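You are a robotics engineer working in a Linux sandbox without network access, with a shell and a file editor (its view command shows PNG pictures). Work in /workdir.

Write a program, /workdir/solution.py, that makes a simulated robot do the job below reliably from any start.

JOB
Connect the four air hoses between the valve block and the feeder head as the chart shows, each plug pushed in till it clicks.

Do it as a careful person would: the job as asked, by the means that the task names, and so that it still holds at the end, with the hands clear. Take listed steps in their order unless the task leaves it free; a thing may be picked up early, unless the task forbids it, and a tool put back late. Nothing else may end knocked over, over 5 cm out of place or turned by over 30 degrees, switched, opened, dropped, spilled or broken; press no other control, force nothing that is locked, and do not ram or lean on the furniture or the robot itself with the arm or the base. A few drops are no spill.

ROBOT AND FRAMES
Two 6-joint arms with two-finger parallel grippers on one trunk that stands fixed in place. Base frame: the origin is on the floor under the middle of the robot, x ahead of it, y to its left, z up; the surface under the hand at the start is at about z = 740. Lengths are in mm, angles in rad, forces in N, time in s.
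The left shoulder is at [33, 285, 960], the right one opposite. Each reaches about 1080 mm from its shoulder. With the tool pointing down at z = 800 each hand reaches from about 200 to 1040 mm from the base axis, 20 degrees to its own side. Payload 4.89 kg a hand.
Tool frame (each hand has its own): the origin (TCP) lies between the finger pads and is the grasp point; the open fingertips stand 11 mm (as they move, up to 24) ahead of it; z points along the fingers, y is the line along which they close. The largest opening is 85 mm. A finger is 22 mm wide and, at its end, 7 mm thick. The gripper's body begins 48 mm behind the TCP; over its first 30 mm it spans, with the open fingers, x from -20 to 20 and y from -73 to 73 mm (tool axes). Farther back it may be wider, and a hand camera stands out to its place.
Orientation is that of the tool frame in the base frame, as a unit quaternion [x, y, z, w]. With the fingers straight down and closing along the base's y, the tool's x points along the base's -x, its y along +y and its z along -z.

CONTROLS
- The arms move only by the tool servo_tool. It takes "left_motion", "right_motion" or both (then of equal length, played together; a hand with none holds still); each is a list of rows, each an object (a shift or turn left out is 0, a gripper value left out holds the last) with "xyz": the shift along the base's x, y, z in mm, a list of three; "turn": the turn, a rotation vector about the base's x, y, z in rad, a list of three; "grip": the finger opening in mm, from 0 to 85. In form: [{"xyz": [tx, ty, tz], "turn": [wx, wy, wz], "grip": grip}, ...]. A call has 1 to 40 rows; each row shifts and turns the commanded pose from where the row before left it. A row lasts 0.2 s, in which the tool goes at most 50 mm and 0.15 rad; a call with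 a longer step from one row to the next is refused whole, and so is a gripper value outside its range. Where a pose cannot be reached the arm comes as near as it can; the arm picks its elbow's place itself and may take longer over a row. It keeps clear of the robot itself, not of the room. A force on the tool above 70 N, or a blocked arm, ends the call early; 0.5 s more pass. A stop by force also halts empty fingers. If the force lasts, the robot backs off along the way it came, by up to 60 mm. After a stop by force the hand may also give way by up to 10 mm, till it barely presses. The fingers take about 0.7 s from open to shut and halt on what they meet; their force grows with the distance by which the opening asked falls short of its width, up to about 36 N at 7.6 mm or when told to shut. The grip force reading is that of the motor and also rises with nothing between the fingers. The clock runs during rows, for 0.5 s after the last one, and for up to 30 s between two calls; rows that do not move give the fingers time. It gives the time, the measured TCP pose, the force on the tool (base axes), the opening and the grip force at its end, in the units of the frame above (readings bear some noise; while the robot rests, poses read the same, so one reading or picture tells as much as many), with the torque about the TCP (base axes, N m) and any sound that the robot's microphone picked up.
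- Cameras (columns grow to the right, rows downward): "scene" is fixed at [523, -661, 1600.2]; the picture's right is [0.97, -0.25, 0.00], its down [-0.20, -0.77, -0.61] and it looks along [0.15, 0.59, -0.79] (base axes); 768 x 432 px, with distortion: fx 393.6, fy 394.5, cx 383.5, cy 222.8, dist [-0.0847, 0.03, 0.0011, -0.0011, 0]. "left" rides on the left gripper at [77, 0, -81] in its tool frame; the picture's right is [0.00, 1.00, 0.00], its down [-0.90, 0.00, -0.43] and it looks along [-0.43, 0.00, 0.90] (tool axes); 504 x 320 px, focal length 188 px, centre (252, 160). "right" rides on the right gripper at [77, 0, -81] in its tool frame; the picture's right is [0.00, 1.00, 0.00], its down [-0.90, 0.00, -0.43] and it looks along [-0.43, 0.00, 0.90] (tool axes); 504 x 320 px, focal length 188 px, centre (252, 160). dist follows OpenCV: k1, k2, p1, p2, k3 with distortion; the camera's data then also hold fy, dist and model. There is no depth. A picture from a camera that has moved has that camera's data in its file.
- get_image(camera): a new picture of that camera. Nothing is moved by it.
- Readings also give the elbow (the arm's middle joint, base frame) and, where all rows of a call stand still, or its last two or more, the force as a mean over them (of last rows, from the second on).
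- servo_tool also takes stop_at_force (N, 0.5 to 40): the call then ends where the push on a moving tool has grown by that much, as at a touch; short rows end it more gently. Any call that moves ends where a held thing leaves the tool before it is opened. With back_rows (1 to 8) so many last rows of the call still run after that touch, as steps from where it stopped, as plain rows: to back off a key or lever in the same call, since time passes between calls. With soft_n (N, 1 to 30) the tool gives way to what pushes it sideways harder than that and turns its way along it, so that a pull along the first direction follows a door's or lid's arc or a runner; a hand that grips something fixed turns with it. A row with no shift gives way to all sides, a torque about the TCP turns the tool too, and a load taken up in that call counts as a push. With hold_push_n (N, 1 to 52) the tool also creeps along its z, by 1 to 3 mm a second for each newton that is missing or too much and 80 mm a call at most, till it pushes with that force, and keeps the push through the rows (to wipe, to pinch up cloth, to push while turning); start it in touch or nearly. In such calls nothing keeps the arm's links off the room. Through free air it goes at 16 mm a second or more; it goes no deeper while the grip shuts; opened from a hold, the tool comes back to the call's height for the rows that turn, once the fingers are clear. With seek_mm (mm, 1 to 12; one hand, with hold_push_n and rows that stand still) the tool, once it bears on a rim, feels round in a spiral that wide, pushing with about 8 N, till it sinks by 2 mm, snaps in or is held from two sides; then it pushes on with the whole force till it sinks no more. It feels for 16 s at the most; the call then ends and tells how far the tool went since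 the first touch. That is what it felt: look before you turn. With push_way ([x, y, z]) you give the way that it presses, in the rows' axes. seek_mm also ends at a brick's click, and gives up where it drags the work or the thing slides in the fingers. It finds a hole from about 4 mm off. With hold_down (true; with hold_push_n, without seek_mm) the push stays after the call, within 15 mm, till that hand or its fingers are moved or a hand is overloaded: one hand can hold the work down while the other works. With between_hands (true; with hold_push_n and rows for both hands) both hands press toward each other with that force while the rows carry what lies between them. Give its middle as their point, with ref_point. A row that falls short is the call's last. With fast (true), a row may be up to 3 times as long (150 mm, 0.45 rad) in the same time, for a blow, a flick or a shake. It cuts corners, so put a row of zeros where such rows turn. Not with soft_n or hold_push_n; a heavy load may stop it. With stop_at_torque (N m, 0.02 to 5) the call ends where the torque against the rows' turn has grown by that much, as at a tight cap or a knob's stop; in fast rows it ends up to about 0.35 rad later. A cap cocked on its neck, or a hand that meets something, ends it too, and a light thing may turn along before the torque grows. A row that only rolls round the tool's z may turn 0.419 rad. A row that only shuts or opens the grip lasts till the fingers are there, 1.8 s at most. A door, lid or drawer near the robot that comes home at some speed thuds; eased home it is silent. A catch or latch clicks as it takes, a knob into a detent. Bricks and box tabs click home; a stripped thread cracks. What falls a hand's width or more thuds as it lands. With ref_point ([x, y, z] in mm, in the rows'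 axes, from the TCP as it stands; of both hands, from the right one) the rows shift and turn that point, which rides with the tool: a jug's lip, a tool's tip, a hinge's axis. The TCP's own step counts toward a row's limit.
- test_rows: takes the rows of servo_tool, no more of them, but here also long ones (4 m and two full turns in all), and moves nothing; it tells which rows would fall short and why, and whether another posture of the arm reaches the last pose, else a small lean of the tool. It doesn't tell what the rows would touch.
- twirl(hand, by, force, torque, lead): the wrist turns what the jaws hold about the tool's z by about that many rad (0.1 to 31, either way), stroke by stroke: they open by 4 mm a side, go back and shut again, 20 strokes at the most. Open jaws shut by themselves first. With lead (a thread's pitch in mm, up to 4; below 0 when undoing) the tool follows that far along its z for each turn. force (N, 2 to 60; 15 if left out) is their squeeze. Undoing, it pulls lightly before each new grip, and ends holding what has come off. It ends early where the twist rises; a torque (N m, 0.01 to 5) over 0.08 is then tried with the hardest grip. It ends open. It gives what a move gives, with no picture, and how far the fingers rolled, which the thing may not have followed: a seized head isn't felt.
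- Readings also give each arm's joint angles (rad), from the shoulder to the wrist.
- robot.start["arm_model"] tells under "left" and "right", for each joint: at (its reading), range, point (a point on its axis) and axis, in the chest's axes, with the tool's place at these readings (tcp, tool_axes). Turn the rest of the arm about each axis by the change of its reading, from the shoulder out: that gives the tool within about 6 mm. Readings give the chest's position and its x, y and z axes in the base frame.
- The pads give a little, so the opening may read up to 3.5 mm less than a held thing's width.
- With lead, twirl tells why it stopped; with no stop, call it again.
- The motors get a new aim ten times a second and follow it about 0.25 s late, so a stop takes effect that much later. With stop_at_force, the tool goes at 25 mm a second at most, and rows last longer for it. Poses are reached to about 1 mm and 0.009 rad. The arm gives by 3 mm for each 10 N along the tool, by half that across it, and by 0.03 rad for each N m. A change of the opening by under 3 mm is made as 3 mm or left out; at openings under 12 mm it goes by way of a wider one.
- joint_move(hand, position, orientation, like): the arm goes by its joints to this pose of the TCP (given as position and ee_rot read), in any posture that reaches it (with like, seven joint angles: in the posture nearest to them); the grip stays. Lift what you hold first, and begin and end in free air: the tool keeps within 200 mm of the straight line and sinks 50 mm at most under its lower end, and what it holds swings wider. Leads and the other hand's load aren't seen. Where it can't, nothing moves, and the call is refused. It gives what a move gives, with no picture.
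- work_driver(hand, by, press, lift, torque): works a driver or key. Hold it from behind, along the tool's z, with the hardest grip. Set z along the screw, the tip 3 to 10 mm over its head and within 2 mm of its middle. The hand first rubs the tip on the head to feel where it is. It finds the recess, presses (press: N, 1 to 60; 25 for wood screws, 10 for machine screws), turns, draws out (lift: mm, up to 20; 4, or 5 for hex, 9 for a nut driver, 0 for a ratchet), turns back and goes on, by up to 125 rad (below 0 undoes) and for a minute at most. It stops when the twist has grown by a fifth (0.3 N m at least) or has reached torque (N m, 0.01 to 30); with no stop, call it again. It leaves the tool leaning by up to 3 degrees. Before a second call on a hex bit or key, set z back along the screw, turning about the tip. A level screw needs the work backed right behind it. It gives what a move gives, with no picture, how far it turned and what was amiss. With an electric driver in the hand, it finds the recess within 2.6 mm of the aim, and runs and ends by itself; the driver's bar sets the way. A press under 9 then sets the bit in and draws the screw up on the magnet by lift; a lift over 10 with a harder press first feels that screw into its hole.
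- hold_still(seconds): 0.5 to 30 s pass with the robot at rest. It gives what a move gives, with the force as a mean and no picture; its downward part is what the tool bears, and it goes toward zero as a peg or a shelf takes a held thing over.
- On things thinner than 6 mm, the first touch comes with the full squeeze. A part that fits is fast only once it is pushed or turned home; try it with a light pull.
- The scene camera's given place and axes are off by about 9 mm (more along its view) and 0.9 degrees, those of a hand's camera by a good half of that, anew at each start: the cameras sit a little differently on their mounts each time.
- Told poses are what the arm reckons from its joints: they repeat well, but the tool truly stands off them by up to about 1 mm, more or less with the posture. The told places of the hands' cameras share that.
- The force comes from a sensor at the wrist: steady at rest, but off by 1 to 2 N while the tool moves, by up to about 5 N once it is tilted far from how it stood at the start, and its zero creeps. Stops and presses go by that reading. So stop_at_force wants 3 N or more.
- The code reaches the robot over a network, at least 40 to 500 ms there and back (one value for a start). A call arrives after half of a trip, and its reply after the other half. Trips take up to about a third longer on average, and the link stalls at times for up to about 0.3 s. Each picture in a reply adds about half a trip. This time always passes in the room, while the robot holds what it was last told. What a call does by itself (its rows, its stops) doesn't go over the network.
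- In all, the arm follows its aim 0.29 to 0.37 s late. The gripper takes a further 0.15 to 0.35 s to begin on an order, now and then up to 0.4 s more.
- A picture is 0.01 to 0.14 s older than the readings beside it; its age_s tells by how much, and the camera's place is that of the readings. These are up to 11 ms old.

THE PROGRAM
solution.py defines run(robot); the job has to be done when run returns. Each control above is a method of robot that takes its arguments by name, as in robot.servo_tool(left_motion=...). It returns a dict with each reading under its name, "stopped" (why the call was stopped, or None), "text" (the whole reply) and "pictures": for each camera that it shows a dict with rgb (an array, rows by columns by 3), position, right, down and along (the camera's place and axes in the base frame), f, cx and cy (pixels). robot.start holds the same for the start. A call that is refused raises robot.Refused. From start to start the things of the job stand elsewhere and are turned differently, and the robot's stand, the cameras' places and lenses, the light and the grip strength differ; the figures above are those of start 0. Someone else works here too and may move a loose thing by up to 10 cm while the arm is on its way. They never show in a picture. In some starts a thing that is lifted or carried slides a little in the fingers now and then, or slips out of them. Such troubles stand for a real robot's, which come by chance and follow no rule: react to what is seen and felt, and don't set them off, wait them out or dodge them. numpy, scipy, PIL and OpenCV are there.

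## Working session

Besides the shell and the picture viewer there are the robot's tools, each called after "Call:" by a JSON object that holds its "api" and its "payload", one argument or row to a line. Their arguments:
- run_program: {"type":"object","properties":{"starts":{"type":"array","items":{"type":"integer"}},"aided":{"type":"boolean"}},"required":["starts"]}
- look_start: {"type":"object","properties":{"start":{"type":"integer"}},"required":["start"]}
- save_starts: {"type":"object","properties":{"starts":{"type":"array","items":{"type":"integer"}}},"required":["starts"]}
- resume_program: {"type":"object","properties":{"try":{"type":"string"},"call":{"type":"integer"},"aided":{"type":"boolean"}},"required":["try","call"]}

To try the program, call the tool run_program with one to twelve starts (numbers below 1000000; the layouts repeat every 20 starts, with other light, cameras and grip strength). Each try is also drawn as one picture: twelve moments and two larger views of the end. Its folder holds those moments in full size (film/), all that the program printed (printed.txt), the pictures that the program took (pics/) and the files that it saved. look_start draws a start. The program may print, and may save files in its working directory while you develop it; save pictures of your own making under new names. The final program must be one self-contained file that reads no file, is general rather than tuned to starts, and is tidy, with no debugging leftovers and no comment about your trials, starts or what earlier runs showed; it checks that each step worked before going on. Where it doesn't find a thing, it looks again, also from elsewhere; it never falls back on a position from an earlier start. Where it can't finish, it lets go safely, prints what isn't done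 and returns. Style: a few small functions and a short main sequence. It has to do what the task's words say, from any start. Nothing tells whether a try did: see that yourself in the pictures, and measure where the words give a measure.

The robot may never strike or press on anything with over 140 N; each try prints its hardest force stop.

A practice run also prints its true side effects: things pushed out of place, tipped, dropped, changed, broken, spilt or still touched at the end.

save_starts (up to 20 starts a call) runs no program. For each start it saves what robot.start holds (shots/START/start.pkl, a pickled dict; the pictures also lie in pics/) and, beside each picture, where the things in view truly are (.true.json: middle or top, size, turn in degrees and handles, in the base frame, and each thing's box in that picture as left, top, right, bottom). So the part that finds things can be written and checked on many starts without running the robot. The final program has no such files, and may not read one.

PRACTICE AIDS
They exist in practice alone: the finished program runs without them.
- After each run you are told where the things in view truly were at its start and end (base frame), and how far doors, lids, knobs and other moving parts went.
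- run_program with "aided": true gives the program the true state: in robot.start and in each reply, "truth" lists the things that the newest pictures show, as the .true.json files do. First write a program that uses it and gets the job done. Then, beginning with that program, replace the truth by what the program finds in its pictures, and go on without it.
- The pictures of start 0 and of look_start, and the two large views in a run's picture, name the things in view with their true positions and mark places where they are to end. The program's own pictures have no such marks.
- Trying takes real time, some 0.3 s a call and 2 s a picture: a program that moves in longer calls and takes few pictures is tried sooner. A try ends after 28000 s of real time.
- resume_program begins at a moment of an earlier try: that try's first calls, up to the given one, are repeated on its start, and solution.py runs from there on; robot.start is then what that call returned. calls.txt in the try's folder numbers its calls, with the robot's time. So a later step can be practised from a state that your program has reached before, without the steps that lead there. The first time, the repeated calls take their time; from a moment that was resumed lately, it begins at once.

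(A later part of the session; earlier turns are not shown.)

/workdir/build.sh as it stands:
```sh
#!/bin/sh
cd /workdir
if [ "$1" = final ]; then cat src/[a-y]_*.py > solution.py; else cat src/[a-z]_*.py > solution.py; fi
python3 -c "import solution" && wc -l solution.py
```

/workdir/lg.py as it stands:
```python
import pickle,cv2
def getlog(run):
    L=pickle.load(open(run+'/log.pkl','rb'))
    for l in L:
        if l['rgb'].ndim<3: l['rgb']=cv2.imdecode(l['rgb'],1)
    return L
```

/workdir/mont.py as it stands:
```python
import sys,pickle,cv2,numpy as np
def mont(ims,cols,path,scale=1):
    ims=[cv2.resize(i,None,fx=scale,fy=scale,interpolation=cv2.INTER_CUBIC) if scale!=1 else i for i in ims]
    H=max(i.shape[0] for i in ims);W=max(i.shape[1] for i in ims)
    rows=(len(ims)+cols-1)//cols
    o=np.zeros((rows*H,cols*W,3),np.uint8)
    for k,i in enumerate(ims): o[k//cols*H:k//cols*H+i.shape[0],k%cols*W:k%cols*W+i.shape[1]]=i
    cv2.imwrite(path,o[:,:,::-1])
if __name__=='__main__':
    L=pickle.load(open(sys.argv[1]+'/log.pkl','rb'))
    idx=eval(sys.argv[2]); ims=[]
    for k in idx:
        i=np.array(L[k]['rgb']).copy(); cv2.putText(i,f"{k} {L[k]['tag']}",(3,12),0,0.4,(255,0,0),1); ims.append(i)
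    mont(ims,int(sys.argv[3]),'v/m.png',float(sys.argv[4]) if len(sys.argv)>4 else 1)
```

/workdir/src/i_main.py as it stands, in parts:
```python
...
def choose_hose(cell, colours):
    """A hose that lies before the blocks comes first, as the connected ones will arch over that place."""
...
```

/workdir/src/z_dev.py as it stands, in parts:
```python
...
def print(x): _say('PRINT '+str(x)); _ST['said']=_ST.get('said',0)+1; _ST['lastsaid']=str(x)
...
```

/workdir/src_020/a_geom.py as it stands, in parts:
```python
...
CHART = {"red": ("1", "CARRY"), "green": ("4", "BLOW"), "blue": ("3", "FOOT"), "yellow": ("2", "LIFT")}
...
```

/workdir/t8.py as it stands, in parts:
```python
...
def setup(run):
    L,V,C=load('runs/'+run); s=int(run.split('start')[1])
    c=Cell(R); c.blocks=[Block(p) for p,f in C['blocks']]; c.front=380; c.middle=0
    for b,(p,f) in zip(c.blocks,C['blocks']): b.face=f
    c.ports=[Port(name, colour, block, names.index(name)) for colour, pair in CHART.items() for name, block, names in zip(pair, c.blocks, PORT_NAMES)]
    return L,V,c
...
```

```bash
cd /workdir && ./build.sh && cat t8.py | head -40 && cat dl.py | head -30; grep -n "fit \[v" runs/020_start304/trace.txt | head -5
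```

```text
1307 solution.py
from caps import *
import dl,time
def setup(run):
    L,V,C=load('runs/'+run); s=int(run.split('start')[1])
    c=Cell(R); c.blocks=[Block(p) for p,f in C['blocks']]; c.front=380; c.middle=0
    for b,(p,f) in zip(c.blocks,C['blocks']): b.face=f
    c.ports=[Port(name, colour, block, names.index(name)) for colour, pair in CHART.items() for name, block, names in zip(pair, c.blocks, PORT_NAMES)]
    return L,V,c
if __name__=='__main__':
  for run,ks,col,g,pi,pl in (('17',(31,32,33),'green',(521,47.5,141),2,([0],[1])),('17',(84,85,86),'green',(605,174,68),2,([0],[1,2])),('17',(220,221,222),'green',(520,182,60),2,([0,1,2],[0,1,2,3])),('9',(45,46,47),'green',(592,101.6,-138),3,([0,3],[1])),('6',(53,54,55),'blue',(671.6,319.5,73),4,([0,3],[1,2]))):
    L,V,c=setup('014_start'+run); vs=[V[k] for k in ks]; dl.look_down=lambda *a:vs
    for b,q in zip(c.blocks,pl): b.plugged=set(q)
    t=time.time(); st=study_plug(c,Pose(np.array([*g[:2],LYING_Z]),frame_of(g[2]*DEG)),col); p=st.plug
    print(run,p.point,round(p.yaw/DEG),round(p.pitch/DEG),round(p.score,2),[(q['centre'],q['tilt']) for q in L[ks[0]]['truth'] if q['name']==col+' plug'],len(st.hose),len(st.others))
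    g=plan_grasp(c,st,c.ports[pi]); print('   ',g.arm.name,g.arm.angles(g.tool)/DEG,p.local(g.tool.at([0,0,GRIP])),g.true,round(time.time()-t,1))
    a=g.arm; tl=g.tool.raised(11); a.reading=dict(a.reading); a.reading[a.name+'_position']=tl.point; a.reading[a.name+'_ee_rot']=Rotation.from_matrix(tl.frame).as_quat(); a.held=g.tool.inverse()*p
    print('    spot',free_spot(c,a,col,st.others).point, free_spot(c,a,col,np.zeros((0,3))).point)
  L,V,c=setup('014_start5')
  for a,k in zip(c.arms,([647.25, 721.52],[647.25, -473.27])): a.corner=np.array(k)
  port=c.ports[7]; l,r=c.arms; br=brace_pose(c,r,port); home=Pose(np.array([370,-460,1060.]),tool_axes(0)); up=br.raised(130).shifted(0,0,-60)
  print([(int(gap(r,r.within_reach(p),l,pusher(port))[0]),r.reaches(p),int(r.stretch(p))) for p in line(r,home,up,6)],r.stretch(br))
import pickle,glob,sys,re
exec(''.join(open(f).read() for f in sorted(glob.glob('/workdir/src/[a-y]_*.py'))))
from mont import mont
from lg import getlog
np.set_printoptions(precision=1,suppress=True,linewidth=170)
class FA:
    def __init__(s,n,m,c): s.name=n; s.mount=m; s.cast=c
def load(run):
    L=getlog(run); C=pickle.load(open(run+'/cal.pkl','rb'))
    A={h:FA(h,*C['cal'][h]) if C['cal'] else FA(h,np.zeros(7),np.ones(3)) for h in SIDE}
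    class VV:
        def __getitem__(s,k): return View(A[L[k]['cam']],L[k])
    return L,VV(),C
def toolpose(l):
    h=l['cam']; return Pose(np.array(l['last'][h+'_position']),Rotation.from_quat(l['last'][h+'_ee_rot']).as_matrix())
def show(run,idx,cols=3,scale=1):
    L=getlog(run); ims=[]
    for k in idx:
        i=np.array(L[k]['rgb']).copy(); cv2.putText(i,f"v{k}",(3,14),0,0.5,(255,0,255),1); ims.append(i)
    mont(ims,cols,'/workdir/v/m.png',scale)
if __name__=='__main__': show(sys.argv[1],eval(sys.argv[2]),int(sys.argv[3]),float(sys.argv[4]) if len(sys.argv)>4 else 1)
3:  33   56.8  fit [v13 v14] P(417.6,75.8,749.5 y-74.9 p-2.2 s0.79) moved[-0.41, 0.85, 2.09]
4:  33   56.8  fit [v13 v14] P(513.5,102.7,749.2 y-74.0 p-2.3 s0.77) moved[0.61, 0.36, 1.83]
5:  39   65.2  fit [v15 v16 v17] P(417.2,75.6,746.1 y-74.2 p-0.4 s0.73) moved[0.18, -0.43, -3.42]
8:  43   80.6   fit [v15 v16 v17 v18] P(417.2,75.8,745.2 y-74.5 p-0.3 s0.74) moved[-0.14, 0.08, -0.9]
15:  51  111.6   fit [v19] P(649.9,-96.5,886.3 y-1.5 p-1.0 s0.79) moved[-3.59, -0.73, 0.01]
```

```bash
cd /workdir && cat > t26.py <<'E'
from t8 import *
import glob
for d in sorted(glob.glob('runs/020_start*')):
    L,V,c=setup(d[5:]); vs=[V[13],V[14]]; dl.look_down=lambda *a:vs
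    t=time.time(); print(d, choose_hose(c,list(CHART)), {k:np.round(v).tolist() for k,v in c.last_seen.items()}, round(time.time()-t,1))
E
python3 t26.py
```

```text
runs/020_start301 red {'red': [[439.0, 206.0, 747.0], [535.0, 176.0, 747.0]]} 1.0
runs/020_start303 red {'red': [[494.0, 72.0, 747.0], [586.0, 30.0, 747.0]]} 0.8
runs/020_start304 red {'red': [[417.0, 75.0, 747.0], [513.0, 103.0, 747.0]]} 0.8
runs/020_start307 red {'red': [[481.0, 159.0, 747.0], [563.0, 101.0, 747.0]]} 1.0
runs/020_start308 red {'red': [[625.0, 169.0, 747.0], [527.0, 159.0, 747.0]]} 0.7
runs/020_start309 red {'red': [[389.0, 103.0, 747.0], [479.0, 147.0, 747.0]]} 0.6
runs/020_start310 red {'red': [[488.0, 126.0, 747.0], [586.0, 102.0, 747.0]]} 0.6
runs/020_start311 red {'red': [[540.0, 132.0, 747.0], [640.0, 134.0, 747.0]]} 0.6
runs/020_start312 red {'red': [[515.0, 45.0, 747.0], [613.0, 35.0, 747.0]]} 0.5
runs/020_start313 red {'red': [[593.0, 123.0, 747.0], [689.0, 95.0, 747.0]]} 0.8
runs/020_start315 red {'red': [[476.0, 79.0, 747.0], [568.0, 119.0, 747.0]]} 1.1
runs/020_start316 red {'red': [[562.0, -65.0, 747.0], [662.0, -71.0, 747.0]]} 0.8
```

```bash
cd /workdir && cp -r src src_021 && ./build.sh
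```

```text
1307 solution.py
```

Call:
{"api": "run_program", "payload": {
  "starts": [403,404,408,419,409,417,400,402,405,406,414,418]
}}

```text
start 403: the program ran to its end; ended at 1026 s after 590 calls; force stops 0; side effects: none; picture: runs/021_start403/film.png
truly, at the start (base frame, mm): red hose middle [581.0, 170.0, 746.0]; red plug middle [585.0, 29.0, 747.0], turned 156.0 degrees; red plug middle [493.0, 69.0, 747.0], turned 156.0 degrees; yellow hose middle [600.0, -339.0, 745.0]; yellow plug middle [692.0, -223.0, 748.0], turned -56.0 degrees; yellow plug middle [732.0, -329.0, 747.0], turned -60.0 degrees; blue hose middle [653.0, 264.0, 743.0]; blue plug middle [734.0, 375.0, 747.0], turned -57.0 degrees; blue plug middle [788.0, 291.0, 747.0], turned -57.0 degrees; green hose middle [574.0, -312.0, 745.0]; green plug middle [506.0, -191.0, 747.0], turned 8.0 degrees; green plug middle [606.0, -179.0, 747.0], turned 8.0 degrees; valve block middle [703.0, 98.0, 801.0], turned -72.0 degrees; feeder head middle [782.0, -142.0, 805.0], turned -86.0 degrees
truly, at the end (base frame, mm): red hose middle [580.0, -21.0, 764.0]; red plug middle [634.0, 147.0, 788.0], turned -71.0 degrees; red plug middle [732.0, -123.0, 788.0], turned -86.0 degrees; yellow hose middle [597.0, -18.0, 768.0]; yellow plug middle [727.0, -77.0, 788.0], turned -86.0 degrees; yellow plug middle [648.0, 103.0, 788.0], turned -70.0 degrees; blue hose middle [603.0, -99.0, 786.0]; blue plug middle [739.0, -215.0, 788.0], turned -86.0 degrees; blue plug middle [664.0, 60.0, 788.0], turned -71.0 degrees; green hose middle [589.0, -106.0, 762.0]; green plug middle [678.0, 16.0, 788.0], turned -71.0 degrees; green plug middle [735.0, -169.0, 788.0], turned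 -85.0 degrees
1 All four hoses are connected.

start 404: the program ran to its end; ended at 990 s after 542 calls; force stops 0; side effects: none; picture: runs/021_start404/film.png
truly, at the start (base frame, mm): red hose middle [432.0, 212.0, 743.0]; red plug middle [514.0, 102.0, 747.0], turned -165.0 degrees; red plug middle [418.0, 75.0, 747.0], turned -165.0 degrees; yellow hose middle [669.0, -282.0, 745.0]; yellow plug middle [806.0, -300.0, 747.0], turned -118.0 degrees; yellow plug middle [758.0, -387.0, 747.0], turned -120.0 degrees; blue hose middle [409.0, 402.0, 743.0]; blue plug middle [546.0, 410.0, 747.0], turned -108.0 degrees; blue plug middle [516.0, 316.0, 747.0], turned -108.0 degrees; green hose middle [569.0, -217.0, 745.0]; green plug middle [508.0, -93.0, 747.0], turned 5.0 degrees; green plug middle [607.0, -84.0, 747.0], turned 4.0 degrees; feeder head middle [734.0, -97.0, 805.0], turned -91.0 degrees; valve block middle [697.0, 132.0, 801.0], turned -93.0 degrees; hose chart middle [925.0, -53.0, 873.0], turned -92.0 degrees
truly, at the end (base frame, mm): red hose middle [561.0, 49.0, 764.0]; red plug middle [651.0, 202.0, 788.0], turned -90.0 degrees; red plug middle [683.0, -73.0, 787.0], turned -91.0 degrees; yellow hose middle [564.0, 21.0, 770.0]; yellow plug middle [685.0, -27.0, 788.0], turned -91.0 degrees; yellow plug middle [650.0, 157.0, 788.0], turned -91.0 degrees; blue hose middle [566.0, -22.0, 775.0]; blue plug middle [681.0, -164.0, 788.0], turned -93.0 degrees; blue plug middle [648.0, 111.0, 788.0], turned -91.0 degrees; green hose middle [550.0, -9.0, 764.0]; green plug middle [647.0, 65.0, 788.0], turned -92.0 degrees; green plug middle [682.0, -118.0, 788.0], turned -93.0 degrees
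1 All four hoses are connected.

start 408: the program ran to its end; ended at 1169 s after 593 calls; force stops 0; side effects: none; picture: runs/021_start408/film.png
truly, at the start (base frame, mm): red hose middle [568.0, 291.0, 743.0]; red plug middle [627.0, 166.0, 747.0], turned -176.0 degrees; red plug middle [527.0, 159.0, 747.0], turned -176.0 degrees; yellow hose middle [744.0, -250.0, 745.0]; yellow plug middle [875.0, -207.0, 747.0], turned -92.0 degrees; yellow plug middle [870.0, -306.0, 747.0], turned -92.0 degrees; blue hose middle [622.0, 520.0, 743.0]; blue plug middle [760.0, 521.0, 747.0], turned -111.0 degrees; blue plug middle [724.0, 427.0, 747.0], turned -111.0 degrees; green hose middle [640.0, -152.0, 745.0]; green plug middle [572.0, -32.0, 747.0], turned 9.0 degrees; green plug middle [671.0, -17.0, 747.0], turned 7.0 degrees; valve block middle [711.0, 245.0, 801.0], turned -88.0 degrees; feeder head middle [759.0, 19.0, 805.0], turned -83.0 degrees; hose chart middle [973.0, 216.0, 873.0], turned -76.0 degrees
truly, at the end (base frame, mm): red hose middle [579.0, 156.0, 763.0]; red plug middle [661.0, 312.0, 788.0], turned -86.0 degrees; red plug middle [705.0, 35.0, 787.0], turned -83.0 degrees; yellow hose middle [586.0, 142.0, 770.0]; yellow plug middle [663.0, 266.0, 788.0], turned -86.0 degrees; yellow plug middle [700.0, 82.0, 788.0], turned -85.0 degrees; blue hose middle [594.0, 69.0, 782.0]; blue plug middle [716.0, -56.0, 788.0], turned -83.0 degrees; blue plug middle [666.0, 220.0, 788.0], turned -87.0 degrees; green hose middle [578.0, 103.0, 763.0]; green plug middle [668.0, 175.0, 788.0], turned -88.0 degrees; green plug middle [712.0, -10.0, 788.0], turned -85.0 degrees
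2 All four hoses are connected.

start 419: the program ran to its end; ended at 864 s after 457 calls; force stops 0; side effects: none; picture: runs/021_start419/film.png
truly, at the start (base frame, mm): red hose middle [607.0, 250.0, 743.0]; red plug middle [630.0, 114.0, 747.0], turned 169.0 degrees; red plug middle [532.0, 134.0, 747.0], turned 169.0 degrees; yellow hose middle [523.0, -162.0, 745.0]; yellow plug middle [657.0, -201.0, 747.0], turned -128.0 degrees; yellow plug middle [592.0, -279.0, 748.0], turned -128.0 degrees; blue hose middle [683.0, 349.0, 745.0]; blue plug middle [816.0, 388.0, 747.0], turned -93.0 degrees; blue plug middle [808.0, 299.0, 747.0], turned -93.0 degrees; green hose middle [504.0, -149.0, 746.0]; green plug middle [545.0, -25.0, 748.0], turned -39.0 degrees; green plug middle [604.0, -59.0, 748.0], turned -27.0 degrees; valve block middle [773.0, 135.0, 801.0], turned -91.0 degrees
truly, at the end (base frame, mm): red hose middle [613.0, 75.0, 762.0]; red plug middle [723.0, 205.0, 788.0], turned -91.0 degrees; red plug middle [722.0, -66.0, 787.0], turned -101.0 degrees; yellow hose middle [620.0, 31.0, 771.0]; yellow plug middle [731.0, -22.0, 788.0], turned -99.0 degrees; yellow plug middle [723.0, 159.0, 788.0], turned -90.0 degrees; blue hose middle [609.0, -8.0, 783.0]; blue plug middle [708.0, -158.0, 788.0], turned -99.0 degrees; blue plug middle [722.0, 113.0, 788.0], turned -91.0 degrees; green hose middle [600.0, 4.0, 763.0]; green plug middle [720.0, 67.0, 788.0], turned -92.0 degrees; green plug middle [716.0, -112.0, 788.0], turned -100.0 degrees
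1 All four hoses are connected.

start 409: the program ran to its end; ended at 1041 s after 571 calls; force stops 0; side effects: none; picture: runs/021_start409/film.png
truly, at the start (base frame, mm): red hose middle [378.0, 240.0, 743.0]; red plug middle [479.0, 146.0, 747.0], turned -154.0 degrees; red plug middle [389.0, 103.0, 747.0], turned -154.0 degrees; yellow hose middle [539.0, -272.0, 743.0]; yellow plug middle [677.0, -273.0, 747.0], turned -111.0 degrees; yellow plug middle [640.0, -366.0, 747.0], turned -111.0 degrees; blue hose middle [617.0, 496.0, 743.0]; blue plug middle [755.0, 491.0, 747.0], turned -113.0 degrees; blue plug middle [715.0, 399.0, 747.0], turned -113.0 degrees; green hose middle [527.0, -36.0, 743.0]; green plug middle [463.0, 68.0, 747.0], turned 24.0 degrees; green plug middle [554.0, 109.0, 747.0], turned 24.0 degrees; valve block middle [651.0, 205.0, 801.0], turned -82.0 degrees; feeder head middle [635.0, -39.0, 805.0], turned -118.0 degrees; hose chart middle [868.0, -24.0, 873.0], turned -82.0 degrees
truly, at the end (base frame, mm): red hose middle [484.0, 144.0, 762.0]; red plug middle [591.0, 266.0, 788.0], turned -82.0 degrees; red plug middle [601.0, 5.0, 788.0], turned -118.0 degrees; yellow hose middle [506.0, 133.0, 776.0]; yellow plug middle [621.0, 46.0, 788.0], turned -118.0 degrees; yellow plug middle [598.0, 221.0, 788.0], turned -81.0 degrees; blue hose middle [492.0, 67.0, 782.0]; blue plug middle [558.0, -76.0, 788.0], turned -119.0 degrees; blue plug middle [604.0, 175.0, 788.0], turned -81.0 degrees; green hose middle [484.0, 93.0, 764.0]; green plug middle [611.0, 130.0, 788.0], turned -82.0 degrees; green plug middle [579.0, -36.0, 788.0], turned -117.0 degrees
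1 All four hoses are connected.

start 417: the program ran to its end; ended at 1160 s after 636 calls; force stops 0; side effects: none; picture: runs/021_start417/film.png
truly, at the start (base frame, mm): red hose middle [560.0, 157.0, 743.0]; red plug middle [583.0, 21.0, 747.0], turned 168.0 degrees; red plug middle [485.0, 41.0, 747.0], turned 168.0 degrees; yellow hose middle [561.0, -275.0, 743.0]; yellow plug middle [693.0, -236.0, 747.0], turned -95.0 degrees; yellow plug middle [685.0, -336.0, 747.0], turned -95.0 degrees; blue hose middle [539.0, 353.0, 743.0]; blue plug middle [662.0, 415.0, 747.0], turned -84.0 degrees; blue plug middle [672.0, 315.0, 747.0], turned -84.0 degrees; green hose middle [522.0, -6.0, 743.0]; green plug middle [480.0, 117.0, 747.0], turned 5.0 degrees; green plug middle [580.0, 126.0, 747.0], turned 5.0 degrees; valve block middle [677.0, 179.0, 801.0], turned -72.0 degrees; feeder head middle [701.0, -45.0, 805.0], turned -93.0 degrees
truly, at the end (base frame, mm): red hose middle [521.0, 76.0, 763.0]; red plug middle [608.0, 229.0, 788.0], turned -71.0 degrees; red plug middle [654.0, -19.0, 788.0], turned -94.0 degrees; yellow hose middle [535.0, 88.0, 770.0]; yellow plug middle [656.0, 27.0, 788.0], turned -94.0 degrees; yellow plug middle [623.0, 185.0, 787.0], turned -72.0 degrees; blue hose middle [548.0, 9.0, 780.0]; blue plug middle [647.0, -110.0, 788.0], turned -95.0 degrees; blue plug middle [636.0, 141.0, 788.0], turned -70.0 degrees; green hose middle [529.0, 25.0, 764.0]; green plug middle [652.0, 98.0, 788.0], turned -71.0 degrees; green plug middle [650.0, -65.0, 788.0], turned -94.0 degrees
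3 All four hoses are connected.

start 400: the program ran to its end; ended at 1232 s after 568 calls; force stops 0; side effects: none; picture: runs/021_start400/film.png
truly, at the start (base frame, mm): red hose middle [652.0, 181.0, 746.0]; red plug middle [689.0, 46.0, 747.0], turned 169.0 degrees; red plug middle [590.0, 64.0, 747.0], turned 169.0 degrees; yellow hose middle [580.0, -433.0, 743.0]; yellow plug middle [678.0, -335.0, 747.0], turned -67.0 degrees; yellow plug middle [718.0, -427.0, 747.0], turned -66.0 degrees; blue hose middle [609.0, 238.0, 743.0]; blue plug middle [689.0, 350.0, 747.0], turned -57.0 degrees; blue plug middle [744.0, 266.0, 747.0], turned -57.0 degrees; green hose middle [549.0, -201.0, 743.0]; green plug middle [540.0, -63.0, 747.0], turned -17.0 degrees; green plug middle [635.0, -93.0, 747.0], turned -17.0 degrees; feeder head middle [749.0, -157.0, 805.0], turned -117.0 degrees; valve block middle [773.0, 95.0, 801.0], turned -80.0 degrees
truly, at the end (base frame, mm): red hose middle [600.0, 23.0, 764.0]; red plug middle [711.0, 154.0, 788.0], turned -80.0 degrees; red plug middle [714.0, -113.0, 788.0], turned -117.0 degrees; yellow hose middle [623.0, 20.0, 774.0]; yellow plug middle [733.0, -72.0, 788.0], turned -117.0 degrees; yellow plug middle [718.0, 109.0, 788.0], turned -80.0 degrees; blue hose middle [610.0, -49.0, 782.0]; blue plug middle [672.0, -195.0, 788.0], turned -118.0 degrees; blue plug middle [727.0, 63.0, 788.0], turned -79.0 degrees; green hose middle [594.0, -47.0, 763.0]; green plug middle [734.0, 18.0, 788.0], turned -80.0 degrees; green plug middle [693.0, -155.0, 788.0], turned -116.0 degrees
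2 All four hoses are connected.

start 402: the program ran to its end; ended at 1002 s after 535 calls; force stops 0; side effects: none; picture: runs/021_start402/film.png
truly, at the start (base frame, mm): red hose middle [465.0, 86.0, 743.0]; red plug middle [523.0, -39.0, 747.0], turned -177.0 degrees; red plug middle [423.0, -45.0, 747.0], turned -177.0 degrees; yellow hose middle [458.0, -446.0, 743.0]; yellow plug middle [578.0, -379.0, 747.0], turned -82.0 degrees; yellow plug middle [592.0, -478.0, 747.0], turned -82.0 degrees; blue hose middle [658.0, 272.0, 743.0]; blue plug middle [796.0, 268.0, 747.0], turned -113.0 degrees; blue plug middle [757.0, 176.0, 747.0], turned -113.0 degrees; green hose middle [528.0, -283.0, 743.0]; green plug middle [438.0, -178.0, 747.0], turned 20.0 degrees; green plug middle [532.0, -145.0, 747.0], turned 20.0 degrees; feeder head middle [655.0, -197.0, 805.0], turned -90.0 degrees; valve block middle [631.0, 25.0, 801.0], turned -80.0 degrees
truly, at the end (base frame, mm): red hose middle [477.0, -70.0, 764.0]; red plug middle [569.0, 83.0, 788.0], turned -78.0 degrees; red plug middle [605.0, -174.0, 788.0], turned -91.0 degrees; yellow hose middle [486.0, -61.0, 772.0]; yellow plug middle [605.0, -127.0, 788.0], turned -91.0 degrees; yellow plug middle [576.0, 38.0, 788.0], turned -79.0 degrees; blue hose middle [496.0, -142.0, 783.0]; blue plug middle [604.0, -265.0, 788.0], turned -92.0 degrees; blue plug middle [585.0, -7.0, 788.0], turned -79.0 degrees; green hose middle [480.0, -114.0, 766.0]; green plug middle [593.0, -52.0, 788.0], turned -80.0 degrees; green plug middle [604.0, -219.0, 788.0], turned -91.0 degrees
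1 All four hoses are connected.

start 405: the program ran to its end; ended at 918 s after 528 calls; force stops 0; side effects: none; picture: runs/021_start405/film.png
truly, at the start (base frame, mm): red hose middle [551.0, 297.0, 743.0]; red plug middle [630.0, 184.0, 747.0], turned -166.0 degrees; red plug middle [533.0, 161.0, 747.0], turned -166.0 degrees; yellow hose middle [689.0, -330.0, 743.0]; yellow plug middle [765.0, -215.0, 747.0], turned -55.0 degrees; yellow plug middle [823.0, -296.0, 747.0], turned -54.0 degrees; blue hose middle [750.0, 427.0, 743.0]; blue plug middle [869.0, 496.0, 747.0], turned -81.0 degrees; blue plug middle [885.0, 398.0, 747.0], turned -81.0 degrees; green hose middle [569.0, -135.0, 743.0]; green plug middle [526.0, -4.0, 747.0], turned -3.0 degrees; green plug middle [626.0, -9.0, 747.0], turned -3.0 degrees; valve block middle [785.0, 262.0, 801.0], turned -70.0 degrees
truly, at the end (base frame, mm): red hose middle [605.0, 162.0, 763.0]; red plug middle [714.0, 309.0, 788.0], turned -69.0 degrees; red plug middle [719.0, 41.0, 788.0], turned -88.0 degrees; yellow hose middle [623.0, 169.0, 766.0]; yellow plug middle [717.0, 87.0, 788.0], turned -87.0 degrees; yellow plug middle [729.0, 266.0, 788.0], turned -69.0 degrees; blue hose middle [643.0, 86.0, 773.0]; blue plug middle [725.0, -50.0, 788.0], turned -88.0 degrees; blue plug middle [746.0, 223.0, 788.0], turned -69.0 degrees; green hose middle [622.0, 69.0, 764.0]; green plug middle [761.0, 179.0, 788.0], turned -69.0 degrees; green plug middle [721.0, -5.0, 788.0], turned -87.0 degrees
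1 All four hoses are connected.

start 406: the program ran to its end; ended at 1039 s after 549 calls; force stops 0; side effects: none; picture: runs/021_start406/film.png
truly, at the start (base frame, mm): red hose middle [685.0, 304.0, 744.0]; red plug middle [692.0, 164.0, 747.0], turned 163.0 degrees; red plug middle [602.0, 198.0, 748.0], turned 163.0 degrees; yellow hose middle [795.0, -289.0, 743.0]; yellow plug middle [908.0, -210.0, 747.0], turned -76.0 degrees; yellow plug middle [931.0, -307.0, 747.0], turned -76.0 degrees; blue hose middle [642.0, 336.0, 744.0]; blue plug middle [739.0, 435.0, 747.0], turned -65.0 degrees; blue plug middle [780.0, 344.0, 748.0], turned -66.0 degrees; green hose middle [592.0, -175.0, 743.0]; green plug middle [594.0, -37.0, 747.0], turned -22.0 degrees; green plug middle [687.0, -75.0, 747.0], turned -22.0 degrees; valve block middle [833.0, 195.0, 801.0], turned -78.0 degrees
truly, at the end (base frame, mm): red hose middle [682.0, 117.0, 763.0]; red plug middle [770.0, 251.0, 788.0], turned -76.0 degrees; red plug middle [813.0, 6.0, 788.0], turned -122.0 degrees; yellow hose middle [706.0, 115.0, 775.0]; yellow plug middle [837.0, 45.0, 788.0], turned -121.0 degrees; yellow plug middle [781.0, 206.0, 788.0], turned -75.0 degrees; blue hose middle [687.0, 59.0, 771.0]; blue plug middle [791.0, 161.0, 788.0], turned -75.0 degrees; blue plug middle [763.0, -71.0, 788.0], turned -119.0 degrees; green hose middle [675.0, 36.0, 763.0]; green plug middle [802.0, 117.0, 788.0], turned -76.0 degrees; green plug middle [788.0, -33.0, 788.0], turned -121.0 degrees
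1 All four hoses are connected.

start 414: the program ran to its end; ended at 5318 s after 3288 calls; force stops 0; side effects: air blue hose a on the floor; air blue hose b on the floor; picture: runs/021_start414/film.png
truly, at the start (base frame, mm): red hose middle [556.0, 185.0, 746.0]; red plug middle [634.0, 66.0, 747.0], turned -163.0 degrees; red plug middle [543.0, 56.0, 747.0], turned -164.0 degrees; yellow hose middle [720.0, -403.0, 743.0]; yellow plug middle [801.0, -292.0, 747.0], turned -57.0 degrees; yellow plug middle [855.0, -376.0, 747.0], turned -57.0 degrees; blue hose middle [561.0, 324.0, 745.0]; blue plug middle [685.0, 395.0, 747.0], turned -82.0 degrees; blue plug middle [687.0, 299.0, 748.0], turned -75.0 degrees; green hose middle [511.0, -229.0, 743.0]; green plug middle [530.0, -92.0, 747.0], turned -29.0 degrees; green plug middle [617.0, -141.0, 747.0], turned -29.0 degrees; feeder head middle [746.0, -151.0, 805.0], turned -101.0 degrees; valve block middle [719.0, 97.0, 801.0], turned -88.0 degrees
truly, at the end (base frame, mm): red hose middle [576.0, 21.0, 764.0]; red plug middle [668.0, 163.0, 788.0], turned -87.0 degrees; red plug middle [702.0, -118.0, 788.0], turned -102.0 degrees; yellow hose middle [595.0, 11.0, 770.0]; yellow plug middle [711.0, -73.0, 788.0], turned -102.0 degrees; yellow plug middle [671.0, 117.0, 788.0], turned -86.0 degrees; blue hose middle [390.0, -31.0, 3.0]; blue plug middle [546.0, -42.0, 8.0], turned -107.0 degrees; blue plug middle [474.0, -83.0, 8.0], turned -87.0 degrees; green hose middle [562.0, -67.0, 764.0]; green plug middle [675.0, 26.0, 788.0], turned -87.0 degrees; green plug middle [692.0, -163.0, 788.0], turned -102.0 degrees
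58 Not done: blue hose at 3, blue hose at FOOT

start 418: the program ran to its end; ended at 1348 s after 729 calls; force stops 0; side effects: none; picture: runs/021_start418/film.png
truly, at the start (base frame, mm): red hose middle [510.0, 94.0, 743.0]; red plug middle [597.0, -21.0, 747.0], turned -171.0 degrees; red plug middle [498.0, -37.0, 747.0], turned -171.0 degrees; yellow hose middle [577.0, -251.0, 743.0]; yellow plug middle [715.0, -247.0, 747.0], turned -110.0 degrees; yellow plug middle [682.0, -341.0, 747.0], turned -110.0 degrees; blue hose middle [616.0, 420.0, 743.0]; blue plug middle [752.0, 395.0, 747.0], turned -122.0 degrees; blue plug middle [699.0, 310.0, 747.0], turned -122.0 degrees; green hose middle [567.0, -61.0, 743.0]; green plug middle [481.0, 53.0, 747.0], turned 10.0 degrees; green plug middle [580.0, 70.0, 747.0], turned 10.0 degrees; valve block middle [689.0, 152.0, 801.0], turned -63.0 degrees; feeder head middle [716.0, -101.0, 805.0], turned -93.0 degrees
truly, at the end (base frame, mm): red hose middle [541.0, 18.0, 761.0]; red plug middle [617.0, 191.0, 788.0], turned -61.0 degrees; red plug middle [666.0, -75.0, 787.0], turned -93.0 degrees; yellow hose middle [554.0, 42.0, 772.0]; yellow plug middle [669.0, -30.0, 788.0], turned -93.0 degrees; yellow plug middle [638.0, 150.0, 788.0], turned -62.0 degrees; blue hose middle [573.0, -32.0, 776.0]; blue plug middle [662.0, -167.0, 788.0], turned -95.0 degrees; blue plug middle [660.0, 110.0, 788.0], turned -61.0 degrees; green hose middle [562.0, -4.0, 768.0]; green plug middle [681.0, 69.0, 788.0], turned 118.0 degrees; green plug middle [665.0, -122.0, 788.0], turned 88.0 degrees
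3 All four hoses are connected.
```

```bash
cd /workdir; grep -n "connect \|choose_hose\|PRINT\|thud\|pick_up  \|lay_down\|free_spot\|plan G" runs/021_start414/trace.txt | head -90 | cut -c1-210
```

```text
4:  32   46.6 choose_hose -> red
5:  32   46.6 connect  red
9:  43   63.4  pick_up   red@CARRY
10:  43   63.4   plan G(right [-75.0, 0.0, 15.0] o24.0 True w85.1) at [-3.0, 0.0, 1.0] dyaw 0 hose8
18:  54   91.5  PRINT red hose: stopped in row 2 (right hand): the held thing left the tool; the commanded pose is now the measured one
27:  83  145.4  pick_up   red@CARRY
28:  83  145.4   plan G(right [-52.0, 0.0, 15.0] o30.0 True w85.1) at [-2.0, -1.0, 1.0] dyaw 20 hose8
43: 132  244.9  pick_up   red@1
44: 132  244.9   plan G(left [5.0, 0.0, -0.0] o16.0 False w85.1) at [-113.0, -13.0, -5.0] dyaw 15 hose6
48: 139  264.1  lay_down  left red arr
49: 140  265.4   free_spot -> P(613.9,28.7,757.3 y-9.5 p-1.3 s0.00)
52: 156  295.5  pick_up   red@1
53: 156  295.5   plan G(left [20.0, 0.0, -0.0] o16.0 False w85.1) at [-108.0, -18.0, -7.0] dyaw 25 hose7
57: 163  314.3  lay_down  left red arr
58: 164  315.6   free_spot -> P(557.2,-43.6,757.2 y-4.6 p-2.6 s0.00)
59: 165  320.8     . left [447.9, -52.7, 775.1] F[0.3, 0.4, -1.1] w4.3 heard: thud
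60: 167  327.6     . left [448.4, -52.2, 757.6] F[-0.3, 0.3, -0.8] w26.4 heard: thud, thud
64: 182  359.8  pick_up   red@1
65: 182  359.8   plan G(left [81.0, 0.0, 15.0] o24.0 True w85.1) at [-2.0, 0.0, -1.0] dyaw 0 hose8
80: 223  444.1 choose_hose -> green
81: 223  444.1 connect  green
85: 233  455.0  pick_up   green@4
86: 233  455.0   plan G(right [61.0, 0.0, 15.0] o24.0 True w84.8) at [-2.0, 0.0, -0.0] dyaw 0 hose8
107: 311  601.9  pick_up   green@BLOW
108: 311  601.9   plan G(right [-19.0, 0.0, 15.0] o24.0 True w85.1) at [-2.0, -0.0, -0.0] dyaw 0 hose8
122: 358  683.1 choose_hose -> blue
123: 358  683.1 connect  blue
124: 392  734.1  PRINT blue hose: no loose blue plug is to be seen
138: 440  806.7  PRINT blue hose: no loose blue plug is to be seen
152: 488  877.7  PRINT blue hose: no loose blue plug is to be seen
166: 536  951.1  PRINT blue hose: no loose blue plug is to be seen
180: 584 1026.2  PRINT blue hose: no loose blue plug is to be seen
194: 633 1100.3  PRINT blue hose: no loose blue plug is to be seen
208: 682 1174.2  PRINT blue hose: no loose blue plug is to be seen
222: 731 1248.5  PRINT blue hose: no loose blue plug is to be seen
236: 781 1326.5  PRINT blue hose: no loose blue plug is to be seen
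250: 829 1398.4  PRINT blue hose: no loose blue plug is to be seen
264: 877 1472.6  PRINT blue hose: no loose blue plug is to be seen
278: 925 1549.9  PRINT blue hose: no loose blue plug is to be seen
292: 974 1625.1  PRINT blue hose: no loose blue plug is to be seen
306:1023 1703.1  PRINT blue hose: no loose blue plug is to be seen
320:1037 1726.5 connect  yellow
324:1047 1740.3  pick_up   yellow@LIFT
325:1047 1740.3   plan G(right [52.0, 0.0, 15.0] o30.0 True w85.1) at [-2.0, -1.0, 1.0] dyaw 20 hose8
346:1124 1894.2  pick_up   yellow@2
347:1124 1894.2   plan G(right [-8.0, 0.0, 15.0] o33.0 True w84.8) at [-2.0, -1.0, 1.0] dyaw 30 hose7
383:1215 2078.6 connect  blue
384:1249 2130.9  PRINT blue hose: no loose blue plug is to be seen
402:1298 2206.3  PRINT blue hose: no loose blue plug is to be seen
420:1346 2281.6  PRINT blue hose: no loose blue plug is to be seen
438:1394 2357.7  PRINT blue hose: no loose blue plug is to be seen
456:1442 2433.3  PRINT blue hose: no loose blue plug is to be seen
474:1490 2512.1  PRINT blue hose: no loose blue plug is to be seen
492:1538 2588.1  PRINT blue hose: no loose blue plug is to be seen
510:1587 2664.9  PRINT blue hose: no loose blue plug is to be seen
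528:1635 2738.8  PRINT blue hose: no loose blue plug is to be seen
546:1683 2818.6  PRINT blue hose: no loose blue plug is to be seen
564:1731 2892.3  PRINT blue hose: no loose blue plug is to be seen
582:1780 2968.4  PRINT blue hose: no loose blue plug is to be seen
600:1828 3043.0  PRINT blue hose: no loose blue plug is to be seen
618:1877 3118.5  PRINT blue hose: no loose blue plug is to be seen
652:1907 3170.5 connect  blue
653:1941 3219.8  PRINT blue hose: no loose blue plug is to be seen
671:1990 3301.4  PRINT blue hose: no loose blue plug is to be seen
689:2038 3376.0  PRINT blue hose: no loose blue plug is to be seen
707:2086 3453.2  PRINT blue hose: no loose blue plug is to be seen
725:2134 3526.1  PRINT blue hose: no loose blue plug is to be seen
743:2183 3600.8  PRINT blue hose: no loose blue plug is to be seen
761:2231 3675.1  PRINT blue hose: no loose blue plug is to be seen
779:2280 3748.9  PRINT blue hose: no loose blue plug is to be seen
797:2329 3824.3  PRINT blue hose: no loose blue plug is to be seen
815:2377 3897.3  PRINT blue hose: no loose blue plug is to be seen
833:2425 3971.6  PRINT blue hose: no loose blue plug is to be seen
851:2473 4049.2  PRINT blue hose: no loose blue plug is to be seen
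869:2521 4127.1  PRINT blue hose: no loose blue plug is to be seen
887:2569 4197.6  PRINT blue hose: no loose blue plug is to be seen
921:2597 4246.5 connect  blue
922:2631 4294.1  PRINT blue hose: no loose blue plug is to be seen
940:2679 4365.0  PRINT blue hose: no loose blue plug is to be seen
958:2727 4440.5  PRINT blue hose: no loose blue plug is to be seen
976:2775 4517.4  PRINT blue hose: no loose blue plug is to be seen
994:2823 4593.0  PRINT blue hose: no loose blue plug is to be seen
1012:2871 4666.2  PRINT blue hose: no loose blue plug is to be seen
1030:2919 4738.2  PRINT blue hose: no loose blue plug is to be seen
1048:2968 4811.9  PRINT blue hose: no loose blue plug is to be seen
1066:3016 4888.2  PRINT blue hose: no loose blue plug is to be seen
1084:3064 4960.2  PRINT blue hose: no loose blue plug is to be seen
1102:3113 5034.1  PRINT blue hose: no loose blue plug is to be seen
1120:3162 5110.2  PRINT blue hose: no loose blue plug is to be seen
1138:3210 5185.0  PRINT blue hose: no loose blue plug is to be seen
```

View /workdir/runs/021_start414/film.png

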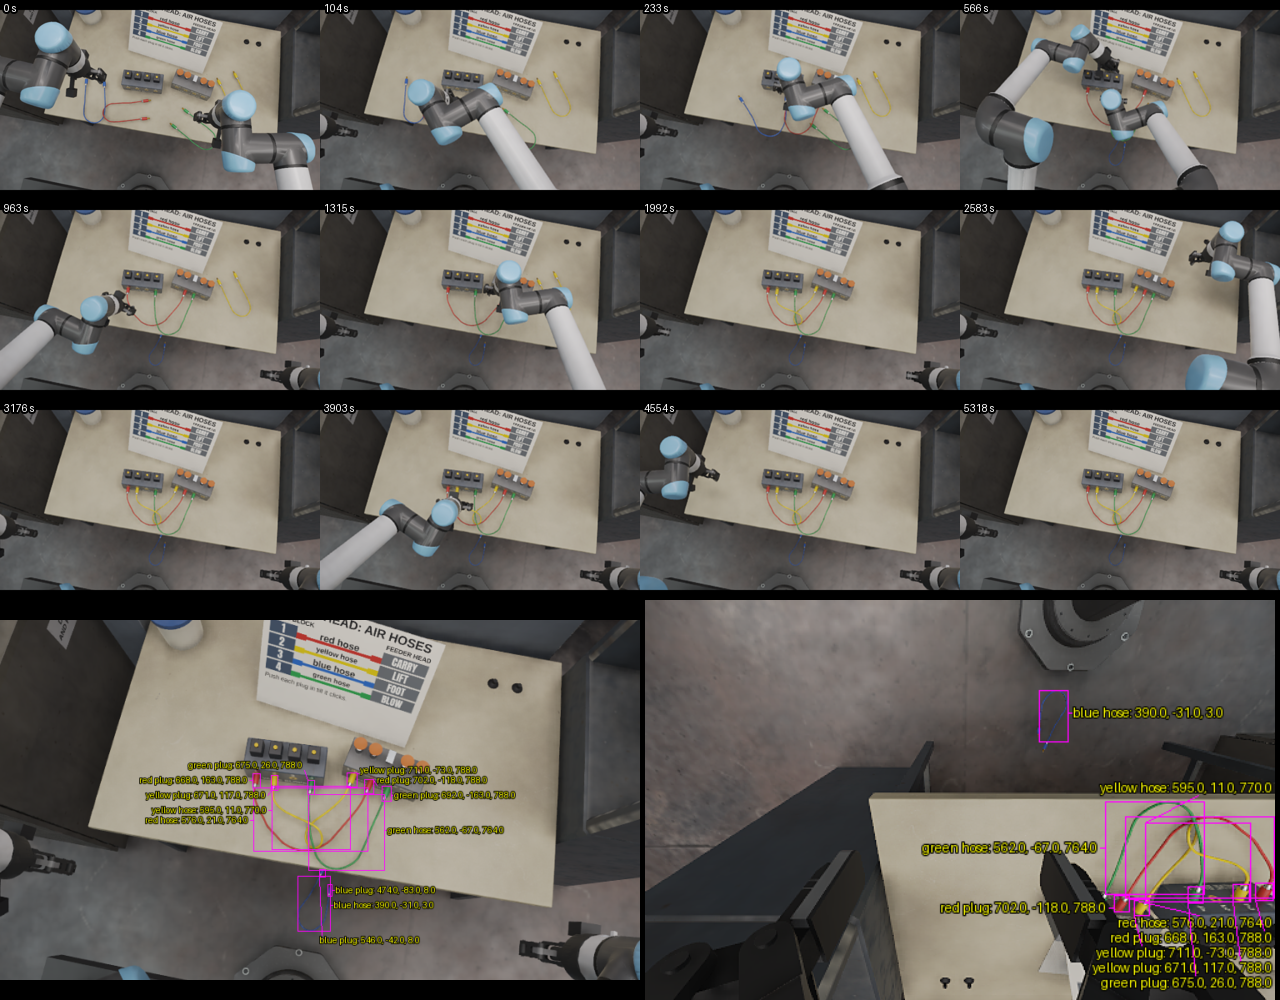

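```bash
cd /workdir && sed -n 1,80p runs/021_start414/trace.txt | cut -c1-220; cat sh2.py
```

```text
  28   39.0 survey [B(679.2,95.6,787.8 y2.3) B(706.8,-143.2,788.0 y-11.2)][[646.24, 571.14] [646.24, -624.53]][[-5.87, 1.637, -0.703, -0.001, 0.006, 0.015, -0.002, 1.01, 1.0, 0.97], [4.043, 0.282, 5.73, 0.007, 0.001, -0.
  32   46.6  fit [v13 v14] P(542.2,58.1,747.8 y-72.9 p-4.3 s0.78) moved[1.77, 0.44, 0.36]
  32   46.6  fit [v13 v14] P(633.5,68.6,748.0 y-72.5 p-0.5 s0.76) moved[1.14, -0.14, 0.58]
  32   46.6 choose_hose -> red
  32   46.6 connect  red
  37   56.4  fit [v15 v16] P(542.6,57.9,746.6 y-74.4 p0.2 s0.82) moved[-1.39, -0.61, -0.81]
  37   56.4  fit [v15 v16] P(634.1,68.7,746.8 y-72.6 p-1.2 s0.79) moved[0.15, 0.74, -0.65]
  43   63.4  fit [v17 v18 v19] P(542.7,57.9,746.6 y-74.5 p-0.0 s0.76) moved[-0.02, 0.1, -0.01]
  43   63.4  pick_up   red@CARRY
  43   63.4   plan G(right [-75.0, 0.0, 15.0] o24.0 True w85.1) at [-3.0, 0.0, 1.0] dyaw 0 hose8
  47   78.3   fit [v17 v18 v19 v20] P(542.4,57.9,747.3 y-74.5 p-0.7 s0.77) moved[-0.06, -0.23, 0.76]
  47   78.3   way_in -> [-0.0, 0.0, 0.0]
  51   86.5   touch_down -> 0.75
  52   88.2  pick_up -> G(right [-75.0, 0.0, 15.0] o24.0 True w14.9)
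  52   88.2  bring_to  right red@CARRY
  53   90.2     . right [540.3, 65.3, 798.4] F[-0.3, -0.3, 0.0] w0.0 stopped in row 2 (right hand): the held thing left the tool; the commanded pose is now the measured one
  54   91.5   !! bring_to: stopped in row 2 (right hand): the held thing left the tool; the commanded pose is now the measured one
  54   91.5  PRINT red hose: stopped in row 2 (right hand): the held thing left the tool; the commanded pose is now the measured one
  54   91.5  let_go  red
  65  116.5   track B(679.1,95.5,787.6 y2.3) [v21 v22 v23] True n=23
  65  116.5  inspect B(679.1,95.5,787.6 y2.3) set()
  72  128.2   track B(706.7,-143.3,787.7 y-11.2) [v24 v25 v26] True n=22
  72  128.2  inspect B(706.7,-143.3,787.7 y-11.2) set()
  76  133.2  fit [v27 v28] P(541.9,60.4,747.5 y-72.0 p-0.3 s0.80) moved[2.47, -0.48, 0.06]
  76  133.2  fit [v27 v28] P(633.4,68.8,747.7 y-71.2 p-4.4 s0.78) moved[0.07, -0.1, 0.32]
  83  145.4  fit [v29 v30 v31] P(542.4,60.0,746.4 y-71.8 p-1.2 s0.77) moved[0.47, 0.38, -1.07]
  83  145.4  pick_up   red@CARRY
  83  145.4   plan G(right [-52.0, 0.0, 15.0] o30.0 True w85.1) at [-2.0, -1.0, 1.0] dyaw 20 hose8
  87  160.5   fit [v29 v30 v31 v32] P(542.2,59.9,747.1 y-71.8 p-0.9 s0.78) moved[0.03, -0.2, 0.76]
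  87  160.5   way_in -> [-0.0, 0.0, 0.0]
  91  168.7   touch_down -> 0.55
  92  170.6  pick_up -> G(right [-52.0, 0.0, 15.0] o30.0 True w14.9)
  92  170.6  bring_to  right red@CARRY
  94  187.0  take_aim right red@CARRY 0.00
  95  187.0   track B(706.9,-143.4,787.8 y-11.2) [v33] True n=7
  95  187.0   fit [v33] P(665.2,-134.7,887.3 y-11.7 p-0.5 s0.81) moved[-0.21, -0.26, 0.02]
  98  193.8   track B(706.8,-143.4,787.8 y-11.2) [v33 v34] True n=9
  98  193.8  take_aim -> P(711.3,-120.8,787.8 y-11.2 p0.0 s0.00)
  98  193.8  start_plug right red@CARRY P(711.3,-120.8,787.8 y-11.2 p0.0 s0.00)
 117  223.1   push -4.5,0.6,-0.4:-0,0,0 | -3.3,-0.1,-0.6:0,0,0 | -1.2,-0.2,0.4:0,0,-0 | -0.1,0.1,0.3:0,0,-0 | 1.2,-0.4,0.2:2,-1,2 | 1.5,-0.2,0.4:5,-2,2 | 3.4,-0.3,0.2:4,0,1 | 3.9,-0.3,0.2:6,0,1 | 6.4,-0.4,0.4:4,0,1 | 6.9
 125  233.1  fit [v35 v36] P(653.9,52.7,747.4 y-9.1 p-0.8 s0.83) moved[-0.69, 0.65, 0.04]
 132  244.9  fit [v37 v38 v39] P(654.0,52.9,746.9 y-9.5 p-1.3 s0.81) moved[0.13, 0.23, -0.55]
 132  244.9  pick_up   red@1
 132  244.9   plan G(left [5.0, 0.0, -0.0] o16.0 False w85.1) at [-113.0, -13.0, -5.0] dyaw 15 hose6
 134  254.7   way_in -> [-0.0, -0.0, 0.0]
 138  262.2   touch_down -> 1.20
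 139  264.1  pick_up -> G(left [5.0, 0.0, -0.0] o16.0 False w5.3)
 139  264.1  lay_down  left red arr
 140  265.4   free_spot -> P(613.9,28.7,757.3 y-9.5 p-1.3 s0.00)
 150  289.4  fit [v40 v41] P(612.7,44.4,748.0 y-4.3 p-1.4 s0.80) moved[-3.24, 0.29, 0.56]
 156  295.5  fit [v42 v43 v44] P(613.3,44.6,747.1 y-4.6 p-2.6 s0.80) moved[0.57, 0.24, -0.89]
 156  295.5  pick_up   red@1
 156  295.5   plan G(left [20.0, 0.0, -0.0] o16.0 False w85.1) at [-108.0, -18.0, -7.0] dyaw 25 hose7
 158  305.0   way_in -> [-0.0, -0.0, 0.0]
 162  312.4   touch_down -> 1.10
 163  314.3  pick_up -> G(left [20.0, 0.0, -0.0] o16.0 False w4.3)
 163  314.3  lay_down  left red arr
 164  315.6   free_spot -> P(557.2,-43.6,757.2 y-4.6 p-2.6 s0.00)
 165  320.8     . left [447.9, -52.7, 775.1] F[0.3, 0.4, -1.1] w4.3 heard: thud
 167  327.6     . left [448.4, -52.2, 757.6] F[-0.3, 0.3, -0.8] w26.4 heard: thud, thud
 175  348.4  fit [v45 v46] P(483.7,66.6,748.6 y80.4 p4.2 s0.81) moved[-1.01, -0.69, 1.25]
 175  348.4  fit [v45 v46] P(464.0,-143.4,736.4 y-51.3 p10.9 s0.71) moved[2.33, 1.8, -11.0]
 182  359.8  fit [v47 v48 v49] P(483.8,66.8,748.5 y80.7 p5.9 s0.77) moved[0.18, 0.0, -0.21]
 182  359.8  pick_up   red@1
 182  359.8   plan G(left [81.0, 0.0, 15.0] o24.0 True w85.1) at [-2.0, 0.0, -1.0] dyaw 0 hose8
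 185  370.9   fit [v47 v48 v49 v50] P(483.8,66.8,748.4 y81.3 p6.0 s0.77) moved[-0.01, -0.01, -0.05]
 185  370.9   way_in -> [-0.0, -0.0, 0.0]
 189  379.3   touch_down -> 0.55
 190  381.2  pick_up -> G(left [81.0, 0.0, 15.0] o24.0 True w14.9)
 190  381.2  bring_to  left red@1
 192  395.0  take_aim left red@1 0.00
 193  395.0   track B(678.9,95.6,787.6 y2.3) [v51] True n=7
 193  395.0   fit [v51] P(634.4,140.6,887.0 y4.0 p1.4 s0.82) moved[-0.51, 0.59, 0.0]
 196  401.7   track B(678.9,95.5,787.7 y2.4) [v51 v52] True n=11
 196  401.7  take_aim -> P(676.0,164.4,787.7 y2.4 p0.0 s0.00)
 196  401.7  start_plug left red@1 P(676.0,164.4,787.7 y2.4 p0.0 s0.00)
 214  429.5   push -4.3,-0.6,-0.3:-0,0,0 | -2.2,-0.6,-0.2:0,0,0 | -1.2,0.8,-0.2:-0,-0,-0 | 0.6,0.5,0.6:1,1,-0 | 0.7,0.5,0.5:4,3,0 | 1.6,1.0,0.3:7,5,2 | 3.7,1.2,0.4:3,1,0 | 5.2,1.5,0.4:4,1,1 | 6.9,1.2,0.4:5,0,0 | 7.3,1.3,
 223  444.1  fit [v53 v54] P(529.1,-94.4,747.6 y61.1 p-0.3 s0.80) moved[-1.06, -0.17, 0.24]
 223  444.1  fit [v53 v54] P(615.7,-143.8,748.0 y59.4 p-2.8 s0.74) moved[1.48, 0.52, 0.6]
 223  444.1 choose_hose -> green
import sys,pickle,cv2,numpy as np
from mont import mont
from lg import getlog
# sh2.py "014_start6:56,57 014_start9:3" cols scale
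ims=[]
for part in sys.argv[1].split():
    r,ks=part.split(':'); L=getlog('runs/'+r)
    for k in ks.split(','):
        i=np.array(L[int(k)]['rgb']).copy(); cv2.putText(i,f"{r.split('start')[1]}:v{k}",(3,14),0,0.5,(255,0,255),1); ims.append(i)
mont(ims,int(sys.argv[2]),'v/m.png',float(sys.argv[3]) if len(sys.argv)>3 else 1)
```

```bash
cd /workdir && python3 sh2.py "021_start414:13,15,28,35,38,40,43,45,53" 3 1
```

```text
(no output)
```

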